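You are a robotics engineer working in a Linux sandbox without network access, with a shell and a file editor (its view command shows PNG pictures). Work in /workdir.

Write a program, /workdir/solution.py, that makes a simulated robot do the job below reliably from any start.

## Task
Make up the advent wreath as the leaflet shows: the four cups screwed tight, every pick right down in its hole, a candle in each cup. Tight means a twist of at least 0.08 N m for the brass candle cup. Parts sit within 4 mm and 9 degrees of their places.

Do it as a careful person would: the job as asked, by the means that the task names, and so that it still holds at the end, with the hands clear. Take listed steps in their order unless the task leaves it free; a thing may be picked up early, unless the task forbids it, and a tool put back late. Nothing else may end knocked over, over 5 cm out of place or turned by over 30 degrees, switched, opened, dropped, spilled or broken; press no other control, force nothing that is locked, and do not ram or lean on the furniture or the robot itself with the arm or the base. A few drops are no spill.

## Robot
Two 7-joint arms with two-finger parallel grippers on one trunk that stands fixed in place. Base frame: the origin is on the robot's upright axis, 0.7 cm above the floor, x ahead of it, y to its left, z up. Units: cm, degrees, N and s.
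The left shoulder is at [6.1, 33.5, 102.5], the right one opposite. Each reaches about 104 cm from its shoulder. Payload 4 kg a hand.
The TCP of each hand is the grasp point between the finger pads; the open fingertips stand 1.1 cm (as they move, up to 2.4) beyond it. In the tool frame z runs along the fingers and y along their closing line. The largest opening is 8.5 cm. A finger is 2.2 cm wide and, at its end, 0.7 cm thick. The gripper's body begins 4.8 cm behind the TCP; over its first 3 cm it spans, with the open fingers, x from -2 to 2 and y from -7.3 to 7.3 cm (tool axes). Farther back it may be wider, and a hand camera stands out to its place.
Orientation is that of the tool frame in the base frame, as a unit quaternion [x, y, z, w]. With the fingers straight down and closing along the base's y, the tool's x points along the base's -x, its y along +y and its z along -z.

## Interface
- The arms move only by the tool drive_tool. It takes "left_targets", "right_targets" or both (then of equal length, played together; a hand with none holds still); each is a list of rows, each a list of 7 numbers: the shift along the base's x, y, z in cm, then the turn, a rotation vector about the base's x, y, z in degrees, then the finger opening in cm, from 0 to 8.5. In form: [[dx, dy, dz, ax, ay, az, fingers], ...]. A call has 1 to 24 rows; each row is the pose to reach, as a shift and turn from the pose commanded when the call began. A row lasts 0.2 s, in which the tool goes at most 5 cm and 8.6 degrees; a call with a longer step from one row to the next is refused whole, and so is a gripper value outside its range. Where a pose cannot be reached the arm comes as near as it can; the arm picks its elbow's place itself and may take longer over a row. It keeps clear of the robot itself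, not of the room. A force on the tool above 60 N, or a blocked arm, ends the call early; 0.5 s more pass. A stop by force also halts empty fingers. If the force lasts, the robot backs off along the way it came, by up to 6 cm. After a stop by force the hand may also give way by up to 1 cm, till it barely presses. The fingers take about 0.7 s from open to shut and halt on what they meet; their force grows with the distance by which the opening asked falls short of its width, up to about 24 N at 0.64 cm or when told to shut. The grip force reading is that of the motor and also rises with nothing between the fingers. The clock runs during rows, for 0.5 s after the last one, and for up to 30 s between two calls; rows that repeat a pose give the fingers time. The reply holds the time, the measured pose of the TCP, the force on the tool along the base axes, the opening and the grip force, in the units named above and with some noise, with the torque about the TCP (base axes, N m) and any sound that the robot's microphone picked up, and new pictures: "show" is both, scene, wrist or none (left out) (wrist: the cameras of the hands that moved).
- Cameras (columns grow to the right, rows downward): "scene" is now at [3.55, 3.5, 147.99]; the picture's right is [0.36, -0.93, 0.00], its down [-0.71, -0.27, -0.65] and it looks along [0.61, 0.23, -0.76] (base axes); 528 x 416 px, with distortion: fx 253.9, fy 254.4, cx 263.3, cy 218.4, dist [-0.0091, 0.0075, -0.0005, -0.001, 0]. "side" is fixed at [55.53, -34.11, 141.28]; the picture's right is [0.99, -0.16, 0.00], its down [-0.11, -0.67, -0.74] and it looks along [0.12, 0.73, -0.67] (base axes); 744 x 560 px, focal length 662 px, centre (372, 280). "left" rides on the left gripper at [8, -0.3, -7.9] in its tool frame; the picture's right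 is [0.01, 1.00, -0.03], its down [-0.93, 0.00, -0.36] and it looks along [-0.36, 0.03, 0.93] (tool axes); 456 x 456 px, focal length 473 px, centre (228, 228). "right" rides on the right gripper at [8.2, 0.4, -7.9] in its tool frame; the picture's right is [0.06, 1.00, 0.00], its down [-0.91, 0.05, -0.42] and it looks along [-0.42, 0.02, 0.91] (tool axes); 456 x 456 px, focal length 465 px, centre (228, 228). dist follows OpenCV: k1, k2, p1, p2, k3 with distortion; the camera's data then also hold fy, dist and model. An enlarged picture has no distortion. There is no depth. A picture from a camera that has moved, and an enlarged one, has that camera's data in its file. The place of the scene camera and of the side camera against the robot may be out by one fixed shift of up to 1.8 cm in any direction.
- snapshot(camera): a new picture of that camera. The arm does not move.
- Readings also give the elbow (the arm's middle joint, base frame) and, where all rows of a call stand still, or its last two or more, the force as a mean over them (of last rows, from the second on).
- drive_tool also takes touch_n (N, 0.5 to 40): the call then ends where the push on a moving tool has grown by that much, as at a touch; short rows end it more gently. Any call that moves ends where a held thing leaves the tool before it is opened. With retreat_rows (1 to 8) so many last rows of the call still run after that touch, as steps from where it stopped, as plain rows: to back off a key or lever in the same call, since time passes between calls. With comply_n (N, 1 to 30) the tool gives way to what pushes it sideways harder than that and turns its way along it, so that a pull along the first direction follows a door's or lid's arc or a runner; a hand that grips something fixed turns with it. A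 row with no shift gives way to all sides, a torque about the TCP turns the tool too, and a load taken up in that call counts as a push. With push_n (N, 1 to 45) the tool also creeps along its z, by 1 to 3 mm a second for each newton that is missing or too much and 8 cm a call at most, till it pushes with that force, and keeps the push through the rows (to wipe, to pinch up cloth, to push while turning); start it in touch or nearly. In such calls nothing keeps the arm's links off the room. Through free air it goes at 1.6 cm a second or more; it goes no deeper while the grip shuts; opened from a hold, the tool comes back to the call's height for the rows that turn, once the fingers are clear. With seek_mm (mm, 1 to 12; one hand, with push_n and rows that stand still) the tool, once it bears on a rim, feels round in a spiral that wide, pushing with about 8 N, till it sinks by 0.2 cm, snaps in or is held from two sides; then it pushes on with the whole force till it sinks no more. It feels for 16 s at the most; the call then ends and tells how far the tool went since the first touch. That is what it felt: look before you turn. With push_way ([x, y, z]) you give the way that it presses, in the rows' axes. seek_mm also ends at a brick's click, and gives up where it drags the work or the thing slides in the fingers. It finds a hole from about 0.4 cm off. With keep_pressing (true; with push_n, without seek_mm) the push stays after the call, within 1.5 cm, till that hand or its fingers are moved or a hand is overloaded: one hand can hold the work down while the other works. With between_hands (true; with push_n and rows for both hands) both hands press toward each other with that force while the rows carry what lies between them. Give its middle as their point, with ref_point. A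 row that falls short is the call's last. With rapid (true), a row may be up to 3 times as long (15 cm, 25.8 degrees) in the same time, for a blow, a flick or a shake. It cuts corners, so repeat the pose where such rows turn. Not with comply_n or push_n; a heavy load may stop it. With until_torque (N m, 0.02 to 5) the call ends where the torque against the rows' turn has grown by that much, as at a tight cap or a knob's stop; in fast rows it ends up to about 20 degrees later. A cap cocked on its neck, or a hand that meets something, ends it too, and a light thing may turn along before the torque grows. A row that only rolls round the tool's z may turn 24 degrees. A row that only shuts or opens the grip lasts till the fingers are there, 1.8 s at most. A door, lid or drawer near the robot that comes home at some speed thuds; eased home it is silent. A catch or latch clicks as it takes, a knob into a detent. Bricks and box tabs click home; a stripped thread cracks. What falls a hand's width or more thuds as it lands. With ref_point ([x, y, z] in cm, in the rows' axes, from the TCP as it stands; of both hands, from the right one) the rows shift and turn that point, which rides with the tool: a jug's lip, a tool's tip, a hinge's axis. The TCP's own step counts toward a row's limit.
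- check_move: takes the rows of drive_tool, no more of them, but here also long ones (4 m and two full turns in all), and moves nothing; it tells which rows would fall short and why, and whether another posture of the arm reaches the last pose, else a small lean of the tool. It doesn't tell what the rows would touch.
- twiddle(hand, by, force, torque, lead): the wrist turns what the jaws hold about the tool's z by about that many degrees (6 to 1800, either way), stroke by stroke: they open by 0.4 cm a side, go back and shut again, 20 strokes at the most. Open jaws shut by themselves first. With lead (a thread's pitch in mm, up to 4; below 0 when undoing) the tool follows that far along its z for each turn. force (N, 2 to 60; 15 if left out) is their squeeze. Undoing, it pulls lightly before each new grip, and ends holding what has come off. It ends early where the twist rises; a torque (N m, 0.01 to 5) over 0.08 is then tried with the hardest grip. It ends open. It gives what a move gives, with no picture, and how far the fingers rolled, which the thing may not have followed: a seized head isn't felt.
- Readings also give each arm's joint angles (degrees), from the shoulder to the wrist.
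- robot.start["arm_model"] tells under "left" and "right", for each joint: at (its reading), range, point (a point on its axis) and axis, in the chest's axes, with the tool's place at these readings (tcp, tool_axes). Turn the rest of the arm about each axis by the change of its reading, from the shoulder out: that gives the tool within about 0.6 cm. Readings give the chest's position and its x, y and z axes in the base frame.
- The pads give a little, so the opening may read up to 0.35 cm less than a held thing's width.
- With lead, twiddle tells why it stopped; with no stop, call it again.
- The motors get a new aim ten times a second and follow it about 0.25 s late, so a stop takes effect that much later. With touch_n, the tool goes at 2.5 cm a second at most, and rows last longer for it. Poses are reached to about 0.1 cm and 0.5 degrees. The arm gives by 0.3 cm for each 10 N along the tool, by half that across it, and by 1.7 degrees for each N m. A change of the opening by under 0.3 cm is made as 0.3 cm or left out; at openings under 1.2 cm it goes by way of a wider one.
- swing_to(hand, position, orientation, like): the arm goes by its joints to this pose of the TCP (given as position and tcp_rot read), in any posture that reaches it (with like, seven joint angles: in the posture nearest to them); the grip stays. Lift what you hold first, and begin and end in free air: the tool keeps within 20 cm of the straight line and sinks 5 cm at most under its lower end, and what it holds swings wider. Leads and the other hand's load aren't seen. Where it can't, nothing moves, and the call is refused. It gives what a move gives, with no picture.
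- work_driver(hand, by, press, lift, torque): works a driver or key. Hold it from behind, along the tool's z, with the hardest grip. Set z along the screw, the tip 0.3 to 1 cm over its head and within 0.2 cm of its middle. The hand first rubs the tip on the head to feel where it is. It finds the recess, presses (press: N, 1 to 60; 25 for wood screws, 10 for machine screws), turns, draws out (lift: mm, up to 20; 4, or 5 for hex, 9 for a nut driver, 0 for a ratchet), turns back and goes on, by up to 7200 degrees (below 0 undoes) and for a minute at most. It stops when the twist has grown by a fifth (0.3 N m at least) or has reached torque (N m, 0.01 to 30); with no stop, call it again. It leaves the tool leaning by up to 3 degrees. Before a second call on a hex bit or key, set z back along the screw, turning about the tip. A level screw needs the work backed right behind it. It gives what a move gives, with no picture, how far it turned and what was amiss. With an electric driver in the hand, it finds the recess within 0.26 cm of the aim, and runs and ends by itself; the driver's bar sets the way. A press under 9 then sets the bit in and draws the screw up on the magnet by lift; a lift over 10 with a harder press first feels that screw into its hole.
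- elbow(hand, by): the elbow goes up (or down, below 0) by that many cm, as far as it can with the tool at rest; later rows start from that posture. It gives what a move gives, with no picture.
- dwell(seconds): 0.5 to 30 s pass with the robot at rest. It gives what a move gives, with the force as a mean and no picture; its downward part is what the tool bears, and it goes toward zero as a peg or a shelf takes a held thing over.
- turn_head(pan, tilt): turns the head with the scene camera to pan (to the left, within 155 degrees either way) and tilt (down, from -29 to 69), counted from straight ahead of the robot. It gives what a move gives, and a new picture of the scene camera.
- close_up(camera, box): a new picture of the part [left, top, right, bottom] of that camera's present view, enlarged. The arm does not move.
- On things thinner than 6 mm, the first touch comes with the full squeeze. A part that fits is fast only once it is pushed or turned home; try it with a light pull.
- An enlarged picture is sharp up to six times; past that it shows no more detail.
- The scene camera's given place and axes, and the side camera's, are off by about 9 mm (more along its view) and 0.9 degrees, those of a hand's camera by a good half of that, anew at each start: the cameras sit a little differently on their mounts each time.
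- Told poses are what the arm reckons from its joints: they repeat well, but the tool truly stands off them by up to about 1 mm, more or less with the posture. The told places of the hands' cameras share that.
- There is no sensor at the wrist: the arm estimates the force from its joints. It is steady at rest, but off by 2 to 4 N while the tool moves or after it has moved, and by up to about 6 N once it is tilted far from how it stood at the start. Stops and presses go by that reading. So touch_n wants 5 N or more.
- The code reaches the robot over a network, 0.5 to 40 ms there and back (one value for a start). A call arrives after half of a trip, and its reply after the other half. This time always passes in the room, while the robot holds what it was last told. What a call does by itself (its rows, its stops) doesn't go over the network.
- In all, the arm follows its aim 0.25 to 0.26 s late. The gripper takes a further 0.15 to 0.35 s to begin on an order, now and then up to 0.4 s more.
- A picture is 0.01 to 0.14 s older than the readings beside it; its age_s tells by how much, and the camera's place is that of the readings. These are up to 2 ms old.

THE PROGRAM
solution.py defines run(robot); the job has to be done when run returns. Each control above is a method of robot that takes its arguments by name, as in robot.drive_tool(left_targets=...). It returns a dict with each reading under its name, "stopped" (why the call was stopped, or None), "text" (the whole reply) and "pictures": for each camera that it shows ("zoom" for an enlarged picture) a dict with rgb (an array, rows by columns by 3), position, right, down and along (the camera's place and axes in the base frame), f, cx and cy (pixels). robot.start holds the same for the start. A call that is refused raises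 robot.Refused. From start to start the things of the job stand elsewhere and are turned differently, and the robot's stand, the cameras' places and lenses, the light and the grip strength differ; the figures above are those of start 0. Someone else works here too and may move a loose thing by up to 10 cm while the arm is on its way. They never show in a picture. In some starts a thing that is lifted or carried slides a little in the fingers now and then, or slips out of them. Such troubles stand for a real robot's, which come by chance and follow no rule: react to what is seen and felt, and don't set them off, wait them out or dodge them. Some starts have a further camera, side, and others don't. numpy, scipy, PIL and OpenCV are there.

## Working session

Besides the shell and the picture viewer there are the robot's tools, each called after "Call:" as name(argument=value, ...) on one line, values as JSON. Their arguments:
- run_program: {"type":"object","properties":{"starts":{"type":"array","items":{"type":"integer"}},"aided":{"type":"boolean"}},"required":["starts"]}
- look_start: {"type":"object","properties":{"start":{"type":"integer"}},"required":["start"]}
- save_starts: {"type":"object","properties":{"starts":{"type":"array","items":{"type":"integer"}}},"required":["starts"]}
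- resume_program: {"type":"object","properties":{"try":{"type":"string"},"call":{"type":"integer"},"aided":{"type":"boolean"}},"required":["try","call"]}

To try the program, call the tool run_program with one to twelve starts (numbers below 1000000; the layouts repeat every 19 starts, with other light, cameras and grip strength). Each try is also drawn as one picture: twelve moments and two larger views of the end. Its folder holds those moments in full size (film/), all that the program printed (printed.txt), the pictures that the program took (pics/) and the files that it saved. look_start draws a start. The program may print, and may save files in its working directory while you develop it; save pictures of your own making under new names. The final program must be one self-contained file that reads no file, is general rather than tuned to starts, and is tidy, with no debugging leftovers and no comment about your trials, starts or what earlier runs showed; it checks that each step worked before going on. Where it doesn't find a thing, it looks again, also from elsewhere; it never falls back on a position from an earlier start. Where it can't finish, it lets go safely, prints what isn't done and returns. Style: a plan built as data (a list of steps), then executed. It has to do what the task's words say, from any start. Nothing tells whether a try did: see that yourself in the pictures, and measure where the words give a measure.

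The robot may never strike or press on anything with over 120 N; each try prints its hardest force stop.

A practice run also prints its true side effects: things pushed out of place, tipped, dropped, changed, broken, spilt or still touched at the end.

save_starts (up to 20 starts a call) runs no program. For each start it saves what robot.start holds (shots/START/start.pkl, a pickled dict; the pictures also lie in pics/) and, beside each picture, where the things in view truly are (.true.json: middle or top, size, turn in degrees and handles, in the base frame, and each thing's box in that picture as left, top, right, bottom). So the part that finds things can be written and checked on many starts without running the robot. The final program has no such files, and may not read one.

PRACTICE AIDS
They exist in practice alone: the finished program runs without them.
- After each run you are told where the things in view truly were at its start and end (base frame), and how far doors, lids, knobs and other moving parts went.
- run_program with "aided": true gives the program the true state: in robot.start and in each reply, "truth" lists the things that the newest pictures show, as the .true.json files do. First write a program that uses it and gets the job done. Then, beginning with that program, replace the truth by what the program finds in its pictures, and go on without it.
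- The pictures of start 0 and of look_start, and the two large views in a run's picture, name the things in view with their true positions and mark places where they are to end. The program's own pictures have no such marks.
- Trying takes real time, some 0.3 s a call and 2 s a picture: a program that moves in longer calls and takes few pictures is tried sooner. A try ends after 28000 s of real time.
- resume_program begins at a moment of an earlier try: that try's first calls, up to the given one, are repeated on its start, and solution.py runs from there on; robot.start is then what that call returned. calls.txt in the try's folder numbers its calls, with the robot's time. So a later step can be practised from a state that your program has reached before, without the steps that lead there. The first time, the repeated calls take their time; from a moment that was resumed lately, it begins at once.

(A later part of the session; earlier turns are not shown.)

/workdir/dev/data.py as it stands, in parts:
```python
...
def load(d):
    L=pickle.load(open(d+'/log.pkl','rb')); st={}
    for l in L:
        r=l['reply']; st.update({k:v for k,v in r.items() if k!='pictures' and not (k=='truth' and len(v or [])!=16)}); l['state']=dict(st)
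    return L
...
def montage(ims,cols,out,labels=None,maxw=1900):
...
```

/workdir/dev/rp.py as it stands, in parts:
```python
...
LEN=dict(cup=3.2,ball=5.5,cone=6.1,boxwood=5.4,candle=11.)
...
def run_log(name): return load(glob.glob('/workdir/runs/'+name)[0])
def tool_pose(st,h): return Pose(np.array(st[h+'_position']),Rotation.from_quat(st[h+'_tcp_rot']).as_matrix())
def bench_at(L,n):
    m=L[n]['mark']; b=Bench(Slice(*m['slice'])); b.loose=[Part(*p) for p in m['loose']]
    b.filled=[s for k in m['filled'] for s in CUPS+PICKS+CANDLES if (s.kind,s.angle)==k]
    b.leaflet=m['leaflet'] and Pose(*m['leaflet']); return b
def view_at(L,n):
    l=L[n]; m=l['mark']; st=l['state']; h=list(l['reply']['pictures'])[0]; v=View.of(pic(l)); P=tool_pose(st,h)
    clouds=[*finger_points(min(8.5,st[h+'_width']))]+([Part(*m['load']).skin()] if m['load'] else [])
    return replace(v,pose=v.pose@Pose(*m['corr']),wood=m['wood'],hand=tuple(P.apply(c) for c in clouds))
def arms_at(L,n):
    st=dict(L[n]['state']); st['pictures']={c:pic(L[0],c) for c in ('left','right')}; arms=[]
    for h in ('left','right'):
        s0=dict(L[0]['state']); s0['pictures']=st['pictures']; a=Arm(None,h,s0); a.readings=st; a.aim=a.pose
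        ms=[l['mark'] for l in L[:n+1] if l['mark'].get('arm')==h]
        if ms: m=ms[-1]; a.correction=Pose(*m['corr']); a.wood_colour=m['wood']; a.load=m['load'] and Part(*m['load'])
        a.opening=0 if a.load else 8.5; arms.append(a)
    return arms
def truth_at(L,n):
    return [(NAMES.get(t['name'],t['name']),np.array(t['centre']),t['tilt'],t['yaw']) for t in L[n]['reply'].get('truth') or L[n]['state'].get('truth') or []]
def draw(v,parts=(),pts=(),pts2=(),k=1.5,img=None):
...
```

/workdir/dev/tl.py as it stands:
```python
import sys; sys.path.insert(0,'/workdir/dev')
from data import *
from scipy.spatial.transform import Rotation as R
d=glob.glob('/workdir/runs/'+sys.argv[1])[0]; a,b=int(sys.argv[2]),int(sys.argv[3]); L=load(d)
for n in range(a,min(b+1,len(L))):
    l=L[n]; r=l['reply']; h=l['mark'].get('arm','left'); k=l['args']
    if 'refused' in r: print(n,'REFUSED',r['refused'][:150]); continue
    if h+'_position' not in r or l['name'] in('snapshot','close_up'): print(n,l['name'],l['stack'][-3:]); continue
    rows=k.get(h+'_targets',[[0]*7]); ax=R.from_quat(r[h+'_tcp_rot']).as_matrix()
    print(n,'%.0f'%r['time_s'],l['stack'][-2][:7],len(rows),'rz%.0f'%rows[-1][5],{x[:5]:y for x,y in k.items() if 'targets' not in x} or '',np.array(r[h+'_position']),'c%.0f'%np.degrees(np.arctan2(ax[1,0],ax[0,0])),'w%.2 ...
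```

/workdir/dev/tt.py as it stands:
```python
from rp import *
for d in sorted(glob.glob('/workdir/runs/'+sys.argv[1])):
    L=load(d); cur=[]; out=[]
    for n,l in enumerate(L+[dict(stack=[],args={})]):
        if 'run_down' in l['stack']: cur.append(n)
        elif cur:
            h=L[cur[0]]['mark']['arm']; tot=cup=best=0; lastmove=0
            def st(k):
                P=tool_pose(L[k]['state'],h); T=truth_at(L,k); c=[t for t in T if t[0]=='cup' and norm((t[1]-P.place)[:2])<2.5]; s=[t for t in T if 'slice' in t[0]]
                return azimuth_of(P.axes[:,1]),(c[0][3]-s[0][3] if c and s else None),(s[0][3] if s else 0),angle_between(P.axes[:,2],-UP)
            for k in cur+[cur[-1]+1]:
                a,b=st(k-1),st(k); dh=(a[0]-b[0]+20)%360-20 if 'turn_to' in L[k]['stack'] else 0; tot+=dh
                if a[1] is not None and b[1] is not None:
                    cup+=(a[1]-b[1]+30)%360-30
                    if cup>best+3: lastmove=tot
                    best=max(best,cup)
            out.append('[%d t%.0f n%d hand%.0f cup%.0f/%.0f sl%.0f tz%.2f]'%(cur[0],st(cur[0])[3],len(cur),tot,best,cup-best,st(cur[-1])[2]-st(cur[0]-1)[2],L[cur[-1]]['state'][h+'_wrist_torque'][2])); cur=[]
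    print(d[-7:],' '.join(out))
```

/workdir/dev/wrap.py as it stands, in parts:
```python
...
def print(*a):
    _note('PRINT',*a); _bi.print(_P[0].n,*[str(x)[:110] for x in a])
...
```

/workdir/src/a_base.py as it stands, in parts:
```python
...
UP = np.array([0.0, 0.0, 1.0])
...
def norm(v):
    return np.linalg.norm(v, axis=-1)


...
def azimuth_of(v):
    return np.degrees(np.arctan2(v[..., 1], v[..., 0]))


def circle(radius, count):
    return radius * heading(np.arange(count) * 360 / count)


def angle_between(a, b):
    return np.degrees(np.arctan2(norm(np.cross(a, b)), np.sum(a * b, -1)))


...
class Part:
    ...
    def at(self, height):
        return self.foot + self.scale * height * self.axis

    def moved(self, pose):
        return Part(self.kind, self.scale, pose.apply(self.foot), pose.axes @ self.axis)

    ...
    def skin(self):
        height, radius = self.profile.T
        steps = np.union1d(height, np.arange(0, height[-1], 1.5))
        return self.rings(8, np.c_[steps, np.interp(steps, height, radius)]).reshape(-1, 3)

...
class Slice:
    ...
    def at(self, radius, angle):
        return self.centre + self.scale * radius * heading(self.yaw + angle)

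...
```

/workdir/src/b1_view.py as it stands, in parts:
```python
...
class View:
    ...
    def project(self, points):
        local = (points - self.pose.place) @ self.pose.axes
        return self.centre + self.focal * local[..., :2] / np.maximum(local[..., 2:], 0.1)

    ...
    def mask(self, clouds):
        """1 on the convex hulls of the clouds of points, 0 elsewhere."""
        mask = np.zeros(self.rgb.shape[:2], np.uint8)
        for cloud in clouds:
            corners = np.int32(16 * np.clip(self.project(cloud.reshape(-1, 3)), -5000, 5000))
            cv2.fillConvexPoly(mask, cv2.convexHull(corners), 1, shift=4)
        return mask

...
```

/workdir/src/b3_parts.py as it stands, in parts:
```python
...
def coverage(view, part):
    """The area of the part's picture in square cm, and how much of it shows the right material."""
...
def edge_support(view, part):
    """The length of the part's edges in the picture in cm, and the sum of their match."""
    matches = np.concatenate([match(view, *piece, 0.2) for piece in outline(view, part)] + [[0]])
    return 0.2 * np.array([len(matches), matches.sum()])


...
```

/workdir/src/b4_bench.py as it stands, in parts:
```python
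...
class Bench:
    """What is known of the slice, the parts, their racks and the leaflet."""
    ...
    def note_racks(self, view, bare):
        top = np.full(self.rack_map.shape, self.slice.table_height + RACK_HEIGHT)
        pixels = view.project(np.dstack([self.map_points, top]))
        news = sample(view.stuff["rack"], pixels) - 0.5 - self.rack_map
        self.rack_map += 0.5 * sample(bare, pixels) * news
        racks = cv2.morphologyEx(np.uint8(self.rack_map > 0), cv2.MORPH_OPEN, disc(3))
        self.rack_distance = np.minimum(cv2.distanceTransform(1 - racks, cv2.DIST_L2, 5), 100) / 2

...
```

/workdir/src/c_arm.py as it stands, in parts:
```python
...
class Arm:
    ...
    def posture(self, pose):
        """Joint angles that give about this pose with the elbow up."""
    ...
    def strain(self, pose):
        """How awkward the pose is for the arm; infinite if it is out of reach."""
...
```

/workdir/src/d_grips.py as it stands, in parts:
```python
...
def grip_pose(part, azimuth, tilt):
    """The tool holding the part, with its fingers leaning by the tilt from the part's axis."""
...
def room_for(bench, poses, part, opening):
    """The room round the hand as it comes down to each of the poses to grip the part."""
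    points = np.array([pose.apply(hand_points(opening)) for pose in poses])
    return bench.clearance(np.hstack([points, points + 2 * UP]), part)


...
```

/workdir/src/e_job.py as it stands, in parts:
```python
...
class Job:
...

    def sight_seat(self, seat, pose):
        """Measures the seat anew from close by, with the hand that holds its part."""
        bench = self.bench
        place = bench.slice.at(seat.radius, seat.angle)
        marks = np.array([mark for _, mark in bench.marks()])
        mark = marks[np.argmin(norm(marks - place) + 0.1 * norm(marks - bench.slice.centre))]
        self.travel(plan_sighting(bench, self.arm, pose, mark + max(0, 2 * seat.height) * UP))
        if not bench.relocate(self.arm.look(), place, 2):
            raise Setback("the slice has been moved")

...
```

Call:
run_program(starts=[7,53], aided=true)

```text
start 7: the program ran to its end; ended at 1319 s after 628 calls; force stops 0; side effects: none; picture: runs/017_start7/film.png
truly, at the start (base frame, cm): large birch slice middle [72.3, 2.3, 75.8], turned 24.0 degrees; tall red candle middle [56.1, 29.8, 78.8], turned -123.0 degrees; tall red candle middle [62.5, 29.0, 78.8], turned -73.0 degrees; tall red candle middle [68.9, 28.1, 78.8], turned -19.0 degrees; tall red candle middle [75.3, 27.3, 78.8], turned 169.0 degrees; silver ball pick middle [55.7, 20.9, 76.2], turned 74.0 degrees; boxwood pick middle [59.4, -21.7, 76.2], turned -46.0 degrees; frosted cone pick middle [62.1, 19.8, 76.5], turned -167.0 degrees; boxwood pick middle [66.7, -21.6, 76.2], turned 174.0 degrees; silver ball pick middle [68.5, 18.7, 76.2], turned 168.0 degrees; boxwood pick middle [73.9, -21.5, 76.2], turned 151.0 degrees; frosted cone pick middle [74.9, 17.6, 76.5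], turned -14.0 degrees; boxwood pick middle [81.1, -21.3, 76.2], turned 72.0 degrees; brass candle cup middle [55.3, 9.4, 74.6], turned -87.0 degrees; brass candle cup middle [57.8, 1.2, 74.6], turned -114.0 degrees; brass candle cup middle [55.8, -3.8, 74.6], turned -82.0 degrees
truly, at the end (base frame, cm): large birch slice middle [72.2, 2.4, 75.8], turned 17.0 degrees; tall red candle middle [78.4, -0.9, 84.0], turned -150.0 degrees; tall red candle middle [75.6, 8.7, 84.0], turned -91.0 degrees; tall red candle middle [68.8, -3.8, 84.0], turned -46.0 degrees; tall red candle middle [66.0, 5.8, 84.0], turned 142.0 degrees; silver ball pick middle [73.0, -0.3, 78.5], turned 11.0 degrees; boxwood pick middle [79.6, 4.7, 78.5], turned -28.0 degrees; frosted cone pick middle [74.9, 3.3, 78.7], turned 156.0 degrees; boxwood pick middle [69.9, 9.9, 78.5], turned -133.0 degrees; silver ball pick middle [71.4, 5.2, 78.5], turned -165.0 degrees; boxwood pick middle [74.4, -5.0, 78.5], turned 115.0 degrees; frosted cone pick middle [69.4, 1.6, 78.7], turned -49.0 degrees; boxwood pick middle [64.8, 0.2, 78.5], turned 82.0 degrees; brass candle cup middle [78.4, -0.9, 79.3], turned 55.0 degrees; brass candle cup middle [66.0, 5.8, 79.3], turned 61.0 degrees; brass candle cup middle [75.5, 8.6, 79.3], turned 126.0 degrees
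49 place: the cup has been moved
400 place: the cone is no longer where it was
628 The wreath is made up.
real 988 cpu 75

start 53: the program ran to its end; ended at 1586 s after 800 calls; force stops 0; side effects: none; picture: runs/017_start53/film.png
truly, at the start (base frame, cm): large birch slice middle [70.0, -8.1, 77.5], turned -103.0 degrees; tall red candle middle [60.3, 19.5, 80.8], turned -153.0 degrees; tall red candle middle [67.4, 21.4, 80.8], turned -178.0 degrees; tall red candle middle [74.5, 23.3, 80.8], turned -109.0 degrees; tall red candle middle [81.6, 25.3, 80.8], turned -26.0 degrees; silver ball pick middle [57.4, 11.0, 77.9], turned 96.0 degrees; boxwood pick middle [51.9, -22.5, 77.9], turned 32.0 degrees; frosted cone pick middle [64.7, 11.0, 78.2], turned 112.0 degrees; boxwood pick middle [60.0, -24.0, 77.9], turned 138.0 degrees; silver ball pick middle [72.1, 10.9, 77.9], turned -170.0 degrees; boxwood pick middle [68.0, -25.5, 77.9], turned 78.0 degrees; frosted cone pick middle [79.4, 10.8, 78.2], turned -150.0 degrees; boxwood pick middle [76.1, -27.0, 77.9], turned -169.0 degrees; brass candle cup middle [54.2, 5.7, 76.1], turned -105.0 degrees; brass candle cup middle [51.8, -0.8, 76.1], turned -107.0 degrees; brass candle cup middle [51.6, -6.7, 76.1], turned -101.0 degrees
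truly, at the end (base frame, cm): large birch slice middle [69.9, -8.1, 77.5], turned -103.0 degrees; tall red candle middle [74.1, -14.9, 86.7], turned -180.0 degrees; tall red candle middle [76.7, -3.9, 86.7], turned 165.0 degrees; tall red candle middle [50.7, -17.0, 75.5], turned -119.0 degrees; tall red candle middle [63.1, -12.3, 86.7], turned -63.0 degrees; silver ball pick middle [69.2, -11.3, 80.5], turned 42.0 degrees; boxwood pick middle [78.5, -10.2, 80.5], turned 40.0 degrees; frosted cone pick middle [73.1, -8.8, 80.8], turned 82.0 degrees; boxwood pick middle [72.0, 0.5, 80.5], turned 156.0 degrees; silver ball pick middle [70.7, -5.0, 80.5], turned -161.0 degrees; boxwood pick middle [67.9, -16.7, 80.5], turned 123.0 degrees; frosted cone pick middle [66.8, -7.4, 80.8], turned -159.0 degrees; boxwood pick middle [61.4, -6.1, 80.5], turned -12.0 degrees; brass candle cup middle [63.1, -12.3, 81.4], turned 127.0 degrees; brass candle cup middle [74.1, -14.9, 81.4], turned 121.0 degrees; brass candle cup middle [76.7, -3.9, 81.4], turned 133.0 degrees
712 place: the candle at -135 degrees does not look right
742 place: there is no way to grip the candle
753 place: there is no way to grip the candle
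762 place: there is no way to grip the candle
771 place: there is no way to grip the candle
780 place: there is no way to grip the candle
790 place: there is no way to grip the candle
799 place: there is no way to grip the candle
800 Not done: place the candle at 135 degrees
800 Not done: check_wreath
real 1244 cpu 97
```

```bash
cd /workdir/dev; sed -n '/^ 69[0-9]/,$p' ../runs/017_start53/notes.txt | grep -v relocate | cut -c1-210 | head -24; python3 tl.py 017_start53 699 712 | cut -c1-170; python3 ti.py '017*' 5 | cut -c1-400; python3 tt.py '017*'
```

```text
699 1377 feel 19 rz0 {'touch': 6} [ 62.84 -12.11  90.99] c-40 w2.20 [ 2.1 -2.3  4.9] tz0.16  
700 1378 move 3 rz0  [ 62.67 -12.37  92.1 ] c-40 w2.20 [ 1.  -1.7  0.7] tz0.02  
701 1383 feel 19 rz-0 {'touch': 6} [ 62.7  -12.48  90.99] c-40 w2.20 [ 0.1 -2.6  5.4] tz0.00  
702 1384 move 3 rz0  [ 62.62 -12.03  92.1 ] c-40 w2.20 [ 0.3 -0.3  2.5] tz-0.05  
703 1388 feel 19 rz0 {'touch': 6} [ 62.65 -12.14  90.96] c-40 w2.20 [ 0.6 -1.   4.3] tz-0.10  
704 1389 move 3 rz0  [ 62.63 -12.1   92.04] c-40 w2.20 [-0.6 -0.4  1.5] tz-0.06  
705 1393 feel 18 rz-0 {'touch': 6} [ 62.65 -11.97  90.91] c-40 w2.20 [ 1.1 -0.3  4.7] tz-0.06  
706 1396 feel 13 rz0 {'touch': 6} [ 62.57 -11.99  88.88] c-40 w2.20 [-0.2 -1.   3.2] tz-0.05  
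707 1398 fingers 1 rz0  [ 62.57 -11.99  88.86] c-40 w3.16 [-0.3 -0.7  3.1] tz-0.05  
708 1399 move 4 rz-0  [ 62.6  -11.94  94.4 ] c-40 w3.16 [0.7 0.  1.2] tz-0.03  
709 1401 move 7 rz4  [ 65.67  -8.26 103.66] c-36 w8.48 [-1.1 -1.5  1.1] tz0.24  
710 snapshot ['look_at', 'look', 'picture']
711 1403 move 4 rz-3  [ 62.63 -10.41 103.59] c-39 w8.48 [ 0.3 -0.6  1.2] tz-0.02  
712 snapshot ['look_at', 'look', 'picture']
017_start53 673 the candle at -135 degrees tilt 15 in-hand err []
    (0.17 -0.17 0.05) (-0.00 0.00 -0.04) (0.01 0.06 -0.13) (0.03 -0.15 -0.17) (-0.12 0.07 -0.31) (0.17 -0.08 -0.34) (-0.11 -0.09 -0.40) (0.25 0.02 -0.48) (0.06 0.18 -0.54) (-0.14 0.24 -0.60) (0.16 -0.01 -0.60) (-0.16 -0.08 -0.67) (0.00 -0.33 -0.75) (0.04 0.05 -0.78) (-0.06 0.24 -0.83) (-0.16 0.23 -2.86)
017_start53 cup3 cup3 cup3 cup3 con3 con3 bal3 bal3 box2 box2 box2 box2 can2 can2 can18 can2
/017_start7 cup4 cup3 cup3 cup3 con3 con3 bal2 bal2 box2 box3 box3 box2 can2 can3 can3 can3
start53 [71 t10 n93 hand1228 cup1191/0 sl0 tz0.56] [195 t30 n107 hand1196 cup1189/-1 sl0 tz0.29] [334 t0 n45 hand1216 cup1192/0 sl0 tz0.45] [411 t0 n46 hand1213 cup0/0 sl0 tz0.54]
_start7 [89 t30 n62 hand917 cup910/0 sl-1 tz0.33] [182 t20 n55 hand931 cup910/0 sl-2 tz0.63] [269 t10 n37 hand927 cup0/0 sl-3 tz0.53] [339 t0 n34 hand936 cup911/0 sl-3 tz0.50]
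```

```bash
cd /workdir/dev && python3 ti.py '016_start52' 1 | cut -c1-600; grep -v relocate ../runs/016_start52/notes.txt | sed -n 5,12p | cut -c1-250
```

```text
016_start52 57 the cup at -45 degrees tilt 10 in-hand err [(array([-0.23, -0.04, -1.29]), 2)]
    (0.30 -0.32 1.26) (0.11 -0.11 1.25) (-0.22 0.20 1.24) (-0.05 0.02 1.21) (0.08 0.08 1.21) (-0.04 -0.03 1.23) (-0.19 -0.07 1.27) (0.23 0.05 1.21) (-0.05 -0.20 1.24) (-0.02 0.11 1.23) (-0.26 0.07 1.25) (0.13 -0.04 1.20) (0.03 -0.22 1.20) (-0.30 -0.04 1.22) (0.34 0.13 0.81) (0.33 0.14 0.81)
016_start52 cup22
  29   66.5 gauge_slice ( right) -> None slice [67.76 -5.2  77.98] 80.3 0.965 calls 13 cpu 1.1
  42   83.2 survey () -> None [83.86 -5.87 73.15]l180@0c-2(cup[53.35 -4.86 73.45] cup[52.36  1.57 73.45] cup[ 51.24 -15.2   73.45] ball[74.03 12.31 73.45] ball[60.78  8.95 73.45] cone[67.43 10.66 73.45] boxwood[ 70.96 -24.67  73.45] boxwood[ 63.35 -2
  47   96.3 inspect ( cup[52.36  1.57 73.45]) -> cup[52.09  1.64 72.98]  calls 4 cpu 1.5
  52  106.8 take ( cup[52.09  1.64 72.98] T(0.4 right [51.85  1.47 76.81]l10@35c35 [ 71.72 -11.28  81.8 ]l10@17c17)) -> None right w 0.98 calls 5 cpu 0.1
  98  194.6 insert ( the cup at -45 degrees ) -> None off [0.33 0.14 1.58] f [-0.7 -1.6  0.9] calls 44 cpu 0.2
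 102  199.3 place ( the cup at -45 degrees) -> None  calls 60 cpu 2.4
 104  200.8 plan_strokes ( (left right) cup[ 72.01 -11.2   78.32]) -> S(right [ 72.   -11.49  82.14]l10@89c89 sweep 140 turned 0)  calls 0 cpu 0.2
```

```bash
cd /workdir/dev && cat > tq.py <<'EOF'
from rp import *
L=run_log(sys.argv[1]); kind=sys.argv[2]
for n in range(int(sys.argv[3]),int(sys.argv[4])):
    l=L[n]; m=l['mark']; h=m['arm']; P=tool_pose(l['state'],h)
    T=sorted([t for t in truth_at(L,n) if t[0]==kind and norm(t[1]-P.place)<12],key=lambda t:norm(t[1]-P.place))
    if T and l['name']!='snapshot': print(n,l['stack'][-3:-1],P.place,'in tool',(T[0][1]-P.place)@P.axes,'tilt',T[0][2],np.array(l['state'][h+'_ft_force']),l['state'][h+'_width'],l['state'][h+'_grip_force'],'STOP' if l['reply'].get('stopped') else '')
EOF
python3 tq.py 017_start53 candle 664 712 | cut -c1-170 | awk 'NR<14 || NR%4==0 || NR>39'; grep -v relocate ../runs/017_start53/notes.txt | awk '$1>660' | cut -c1-210 | head -16
```

```text
664 ['travel', 'move'] [74.03 23.29 88.16] in tool [-1.43 -0.05  7.23] tilt 0 [0.9 1.4 1.3] 3.92 0.0 
666 ['grip', 'feel'] [74.07 23.2  83.64] in tool [-0.31 -0.13  2.85] tilt 0 [-0.4 -1.1  2.5] 3.92 0.0 
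667 ['grip', 'fingers'] [74.07 23.22 83.78] in tool [-0.38 -0.11  2.99] tilt 0 [ 0.  -1.5  2.5] 2.24 38.7 
668 ['take', 'move'] [74.06 23.16 87.32] in tool [-1.37 -0.05  6.28] tilt 1 [ 0.3 -0.1 -1. ] 2.2 38.6 
669 ['travel', 'move'] [ 56.7  -12.19  89.11] in tool [-2.24 -0.17  6.24] tilt 12 [ 0.3 -1.1  1.5] 2.2 39.5 
671 ['travel', 'move'] [ 62.6  -12.19  93.68] in tool [-2.55 -0.14  6.13] tilt 16 [-2.7 -0.2  0.7] 2.2 38.7 
672 ['probe', 'move'] [ 62.71 -12.13  92.38] in tool [-2.89 -0.19  5.93] tilt 20 [ 0.8 -1.3  1.7] 2.2 38.8 
673 ['probe', 'feel'] [ 62.81 -12.34  91.79] in tool [-3.09 -0.14  5.78] tilt 24 [ 0.  -1.4  2.5] 2.2 39.2 STOP
674 ['probe', 'move'] [ 62.62 -12.05  92.17] in tool [-3.08 -0.23  5.78] tilt 24 [-1.2 -2.3  0.7] 2.2 39.1 
675 ['probe', 'feel'] [ 62.66 -12.18  91.7 ] in tool [-3.19 -0.2   5.77] tilt 25 [-0.2 -1.5  2.2] 2.2 39.1 STOP
676 ['probe', 'move'] [ 62.64 -12.11  92.03] in tool [-3.18 -0.21  5.72] tilt 26 [-0.2 -1.   1.7] 2.2 39.4 
677 ['probe', 'feel'] [ 62.68 -12.16  91.61] in tool [-3.29 -0.19  5.65] tilt 27 [ 0.3 -0.5  3.1] 2.2 39.1 STOP
678 ['probe', 'move'] [ 62.54 -12.25  92.07] in tool [-3.28 -0.23  5.71] tilt 26 [-0.2  0.8  0.3] 2.2 38.2 
681 ['probe', 'feel'] [ 62.53 -12.16  91.43] in tool [-3.37 -0.22  5.55] tilt 29 [ 0.3 -0.4  1.9] 2.2 39.3 STOP
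685 ['probe', 'feel'] [ 62.55 -12.23  91.34] in tool [-3.61 -0.16  5.48] tilt 31 [ 1.4 -0.4  1.1] 2.2 39.3 STOP
689 ['probe', 'feel'] [ 62.77 -12.04  91.2 ] in tool [-3.6  -0.22  5.36] tilt 33 [-0.3 -0.3  4. ] 2.2 38.6 STOP
693 ['probe', 'feel'] [ 62.83 -12.18  91.14] in tool [-3.66 -0.14  5.37] tilt 33 [-0.9  1.2  2.3] 2.2 38.3 STOP
697 ['probe', 'feel'] [ 62.51 -12.14  91.01] in tool [-3.73 -0.21  5.24] tilt 35 [ 1.5 -0.7  4.8] 2.2 39.1 
701 ['probe', 'feel'] [ 62.7  -12.48  90.99] in tool [-3.73 -0.19  5.2 ] tilt 35 [ 0.1 -2.6  5.4] 2.2 37.9 
705 ['probe', 'feel'] [ 62.65 -11.97  90.91] in tool [-3.79 -0.23  5.21] tilt 36 [ 1.1 -0.3  4.7] 2.2 39.2 
706 ['insert', 'feel'] [ 62.57 -11.99  88.88] in tool [-4.35 -0.15  4.42] tilt 48 [-0.2 -1.   3.2] 2.2 38.8 
 663 1289.3 inspect ( candle[74.39 23.31 74.76]) -> candle[74.34 23.21 75.1 ]  calls 4 cpu 1.0
 668 1299.5 take ( candle[74.34 23.21 75.1 ] T(1.2 left [74.06 23.23 83.68]l15@-4c-4 [ 62.78 -12.19  89.54]l15@-40c-40)) -> None left w 0.97 calls 5 cpu 0.1
 706 1396.5 insert ( the candle at -135 degrees ) -> None off [-0.16  0.23 -0.76] f [-0.2 -1.   3.2] calls 36 cpu 0.1
 712 1402.6 place ( the candle at -135 degrees) FAILED
 712 1402.6 PRINT place: the candle at -135 degrees does not look right
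 718 1417.5 recover () -> None  calls 6 cpu 1.7
 723 1426.5 inspect ( candle[81.42 25.17 74.76]) -> candle[81.36 25.16 75.05]  calls 4 cpu 0.9
 728 1436.0 take ( candle[81.36 25.16 75.05] T(1.5 left [80.99 25.19 83.6 ]l20@-4c-4 [ 62.74 -12.14  89.52]l20@-40c-40)) -> None left w 1.01 calls 5 cpu 0.1
 734 1451.2 insert ( the candle at -135 degrees ) -> None off [ 0.02  0.02 -0.  ] f [ 0.2 -0.6  3.1] calls 4 cpu 0.0
 738 1455.5 place ( the candle at -135 degrees) -> None  calls 20 cpu 2.4
 742 1460.7 inspect ( candle[ 45.71 -14.41  75.45]<87@-27) -> candle[ 45.41 -14.21  75.47]<89@-29  calls 4 cpu 1.2
 742 1460.7 plan_regrip ( (left right) candle[ 45.41 -14.21  75.47]<89@-29 candle[65.54 -1.42 80.96]) -> None  calls 0 cpu 2.2
 742 1460.7 place ( the candle at 135 degrees) FAILED
 742 1460.7 PRINT place: there is no way to grip the candle
 744 1471.8 swing_home (left) -> None  calls 1 cpu 0.0
 749 1482.6 recover () -> None  calls 7 cpu 1.8
```

```bash
cd /workdir/dev && cat > t1.py <<'EOF'
from rp import *
ims=[];lab=[]
def add(name,n):
    L=run_log(name); v=view_at(L,n); v=replace(v,hand=v.hand[:2]); m=L[n]['mark']; P=tool_pose(L[n]['state'],m['arm']); p=Part(*m['load']).moved(P)
    ims.append(draw(v,[p],k=1)[150:456,60:400]); lab.append(f'{name} {n} {p.kind} t%.0f'%angle_between(P.axes[:,2],-UP))
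def sights(name): L=run_log(name); return [n for n,l in enumerate(L) if l['name']=='snapshot' and 'sight_seat' in l['stack']]
add('016_start52',sights('016_start52')[0]); add('017_start53',670)
S=sights('017_start53')
for i in (0,1,2,4,6,8,11,12): add('017_start53',S[i])
montage(ims,5,'/workdir/v/a.png',lab,1700)
EOF
python3 t1.py
```

```text
(no output)
```

View /workdir/v/a.png

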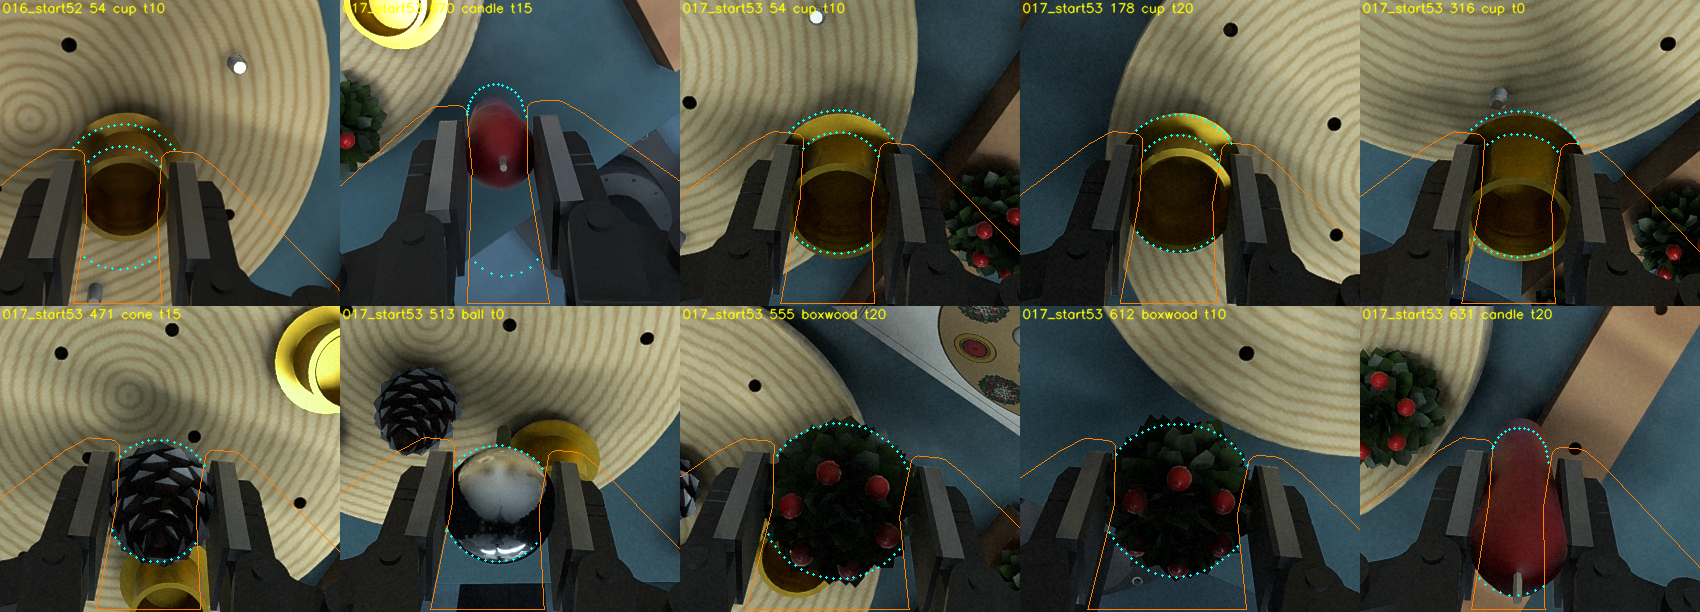

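```bash
cd /workdir/dev && cat > t1.py <<'EOF'
from rp import *
import collections
from multiprocessing import Pool
S=np.arange(-3,4.01,0.1)
def job(d):
    L=load(d); out=[]
    for n,l in enumerate(L):
        if l['name']=='snapshot' and 'sight_seat' in l['stack']:
            v=view_at(L,n); v=replace(v,hand=v.hand[:2]); m=l['mark']; P=tool_pose(l['state'],m['arm']); p=Part(*m['load']).moved(P)
            T=[t for t in truth_at(L,n) if t[0]==p.kind and norm(t[1]-P.place)<8]; T.sort(key=lambda t:norm(t[1]-P.place))
            true=(p.at(LEN[p.kind]/2)-T[0][1])[2] if T else np.nan
            ps=[replace(p,foot=p.foot-s*UP) for s in S]
            out.append((d[-11:],n,p.kind,true,np.array([edge_support(v,q) for q in ps]),np.array([coverage(v,q) for q in ps])))
    return out
R=sum(Pool(8).map(job,sorted(glob.glob('/workdir/runs/01[3467]*'))),[]); pickle.dump(R,open('sl.pkl','wb')); print(len(R))
EOF
time python3 t1.py; cat > t2.py <<'EOF'
import pickle,numpy as np
np.set_printoptions(precision=1,suppress=True,linewidth=220)
R=pickle.load(open('sl.pkl','rb')); S=np.arange(-3,4.01,0.1); ok=S>-1.5
for name,f in dict(edge=lambda e,c:e@[-0.3,1],merit=lambda e,c:e@[-0.5,1]+c@[-1,2],m2=lambda e,c:e@[-0.2,1]+c@[-0.3,1]).items():
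    print(name)
    for k in ('cup','ball','cone','boxwood','candle'):
        r=[x for x in R if x[2]==k]; est=np.array([S[ok][f(x[4],x[5])[ok].argmax()] for x in r]); true=np.nan_to_num([x[3] for x in r]); err=est-true
        print('  ',k,len(r),'median %.2f'%np.median(err),'mad %.2f'%np.median(abs(err-np.median(err))),'out',[(x[0][-7:],x[1],round(float(t),1),round(float(e),1)) for x,t,e in zip(r,true,est) if abs(e-t)>.55 or t>.6][:9])
EOF
python3 t2.py
```

```text
243
edge
   cup 77 median -0.01 mad 0.12 out [('start17', 273, -0.0, 0.9), ('start52', 54, 1.3, 1.2)]
   ball 28 median 0.09 mad 0.08 out []
   cone 28 median 0.04 mad 0.11 out []
   boxwood 61 median -0.07 mad 0.11 out [('start53', 574, 0.1, 1.0)]
   candle 49 median 1.58 mad 0.77 out [('_start0', 771, -0.1, 1.8), ('_start0', 789, 0.0, 1.6), ('_start0', 807, -0.0, 2.0), ('_start0', 825, 0.0, 1.7), ('_start3', 801, -0.0, 1.9), ('start17', 805, 0.0, 1.9), ('start17', 843, 0.1, 2.1), ('start17', 861, -0.0, 1.9), ('_start2', 776, -0.1, 2.1)]
merit
   cup 77 median -0.01 mad 0.12 out [('start17', 273, -0.0, 1.0), ('start52', 54, 1.3, 1.2)]
   ball 28 median 0.09 mad 0.09 out []
   cone 28 median 0.04 mad 0.09 out []
   boxwood 61 median 0.04 mad 0.17 out [('_start1', 731, 0.2, 1.5), ('_start1', 754, 0.1, 1.4), ('_start3', 665, -0.0, 0.6), ('_start3', 683, 0.2, 0.9), ('start17', 511, 0.3, 1.2), ('_start4', 442, 0.3, 1.2), ('start53', 574, 0.1, 1.0)]
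   candle 49 median 0.17 mad 0.21 out [('_start0', 771, -0.1, 1.8), ('_start0', 789, 0.0, 1.6), ('_start0', 807, -0.0, 2.0), ('_start0', 825, 0.0, 1.7), ('start17', 805, 0.0, 1.7), ('_start2', 795, 0.0, 1.8), ('_start2', 833, -0.1, 1.7), ('_start4', 537, 0.1, 1.8), ('_start5', 560, -0.1, 1.7)]
m2
   cup 77 median 0.00 mad 0.13 out [('start17', 273, -0.0, 1.5), ('start52', 54, 1.3, 1.2)]
   ball 28 median 0.09 mad 0.08 out []
   cone 28 median 0.04 mad 0.09 out []
   boxwood 61 median 0.04 mad 0.17 out [('_start1', 731, 0.2, 1.5), ('_start3', 665, -0.0, 0.6), ('_start3', 683, 0.2, 1.0), ('start17', 511, 0.3, 1.2), ('_start4', 442, 0.3, 1.2), ('start53', 574, 0.1, 1.0)]
   candle 49 median 0.37 mad 0.85 out [('_start0', 771, -0.1, 1.8), ('_start0', 789, 0.0, 1.8), ('_start0', 807, -0.0, 2.0), ('_start0', 825, 0.0, 1.9), ('_start3', 801, -0.0, 1.7), ('start17', 805, 0.0, 1.7), ('start17', 843, 0.1, 2.1), ('start17', 861, -0.0, 1.9), ('_start2', 776, -0.1, 1.8)]
real	0m12.173s
user	0m20.667s
sys	0m1.796s
```

```bash
cd /workdir/dev && cat >> rp.py <<'EOF'
def full_bench_at(L,n):
    """bench with the rack map rebuilt from the pictures that were noted"""
    first=next(k for k,l in enumerate(L) if l['mark']); b=Bench(Slice(*L[first]['mark']['slice']))
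    for k in range(n):
        l=L[k]; st=l['stack']
        if l['name']=='snapshot' and ('survey' in st or 'recover' in st or 'look_round' in st or ('inspect' in st and 'inspect' not in L[k-2]['stack'])):
            j=next(j for j in range(k+1,len(L)) if 'survey' not in L[j]['stack']); m=bench_at(L,j); b.slice=m.slice; v=view_at(L,k)
            b.note_racks(v,v.clear*(1-v.mask(p.skin() for p in m.loose+m.seated)))
    m=bench_at(L,next(j for j,l in enumerate(L) if 'place' in l['stack'])); b.spare_spots=[np.r_[p.foot[:2],m.slice.table_height] for p in m.loose if p.kind=='cup']
    m=bench_at(L,n); b.slice,b.loose,b.filled,b.leaflet=m.slice,m.loose,m.filled,m.leaflet
    return b
EOF
cat > t1.py <<'EOF'
from rp import *
L=run_log('017_start53'); b=full_bench_at(L,743); arms=arms_at(L,742); p=[p for p in b.loose if p.kind=='candle'][0]
for tilt in range(-170,171,20):
    row=[]
    for az in (0,180):
        P=grip_pose(p,azimuth_of(p.axis)+az,tilt)
        if P.axes[2,2]<0: row.append(('lean %.0f'%angle_between(P.axes[:,2],-UP),[round(float(a.strain(P)),1) for a in arms],[a.posture(P)[5:].round() for a in arms],round(float(room_for(b,[P],p,p.width+1.6)[0]),2)))
    print(tilt,row)
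v=view_at(L,740); pts=b.map_points[b.rack_distance==0]; pts=np.c_[pts,np.full(len(pts),b.slice.table_height+2.6)]
im=draw(v,[p],k=1.3)
for q in v.project(pts): cv2.circle(im,tuple(np.int32(np.clip(q*1.3,-999,999)).tolist()),1,(255,0,255),-1)
f=cv2.imread(sorted(glob.glob('/workdir/runs/017_start53/film/*'))[-1])[...,::-1]; f=cv2.resize(f,None,fx=590/f.shape[0],fy=590/f.shape[0],interpolation=cv2.INTER_AREA)
cv2.imwrite('/workdir/v/a.png',np.hstack([im[:590],f[:590]])[...,::-1])
EOF
python3 t1.py
```

```text
-170 [('lean 81', [inf, inf], [array([-80., 146.]), array([-22.,  92.])], -6.52)]
-150 [('lean 61', [35.7, 18.2], [array([-45., 148.]), array([-14.,  98.])], -2.43)]
-130 [('lean 41', [inf, 14.3], [array([ -7., 153.]), array([ -2., 108.])], -0.3)]
-110 [('lean 21', [inf, 10.3], [array([ 30., 157.]), array([ 16., 121.])], -0.3)]
-90 [('lean 1', [inf, 5.1], [array([ 70., 161.]), array([ 38., 132.])], -0.3)]
-70 [('lean 19', [inf, 12.9], [array([108., 163.]), array([ 62., 140.])], -0.3)]
-50 [('lean 39', [inf, 23.3], [array([124., 165.]), array([ 89., 146.])], -0.3)]
-30 [('lean 59', [inf, inf], [array([139., 166.]), array([120., 149.])], -0.48)]
-10 [('lean 79', [inf, inf], [array([154., 167.]), array([149., 151.])], -1.67)]
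10 [('lean 79', [inf, inf], [array([154., -13.]), array([149., -29.])], -6.2)]
30 [('lean 59', [inf, inf], [array([139., -14.]), array([120., -31.])], -2.06)]
50 [('lean 39', [inf, 3.1], [array([124., -15.]), array([ 89., -34.])], -0.3)]
70 [('lean 19', [inf, 1.5], [array([108., -17.]), array([ 62., -40.])], -0.3)]
90 [('lean 1', [0.4, 0.7], [array([ 70., -19.]), array([ 38., -48.])], -0.3)]
110 [('lean 21', [0.9, 2.9], [array([ 30., -23.]), array([ 16., -59.])], -0.3)]
130 [('lean 41', [2.9, 7.4], [array([ -7., -27.]), array([ -2., -72.])], -0.3)]
150 [('lean 61', [6.1, 14.2], [array([-45., -32.]), array([-14., -82.])], -0.3)]
170 [('lean 81', [inf, inf], [array([-80., -34.]), array([-22., -88.])], -2.31)]
```

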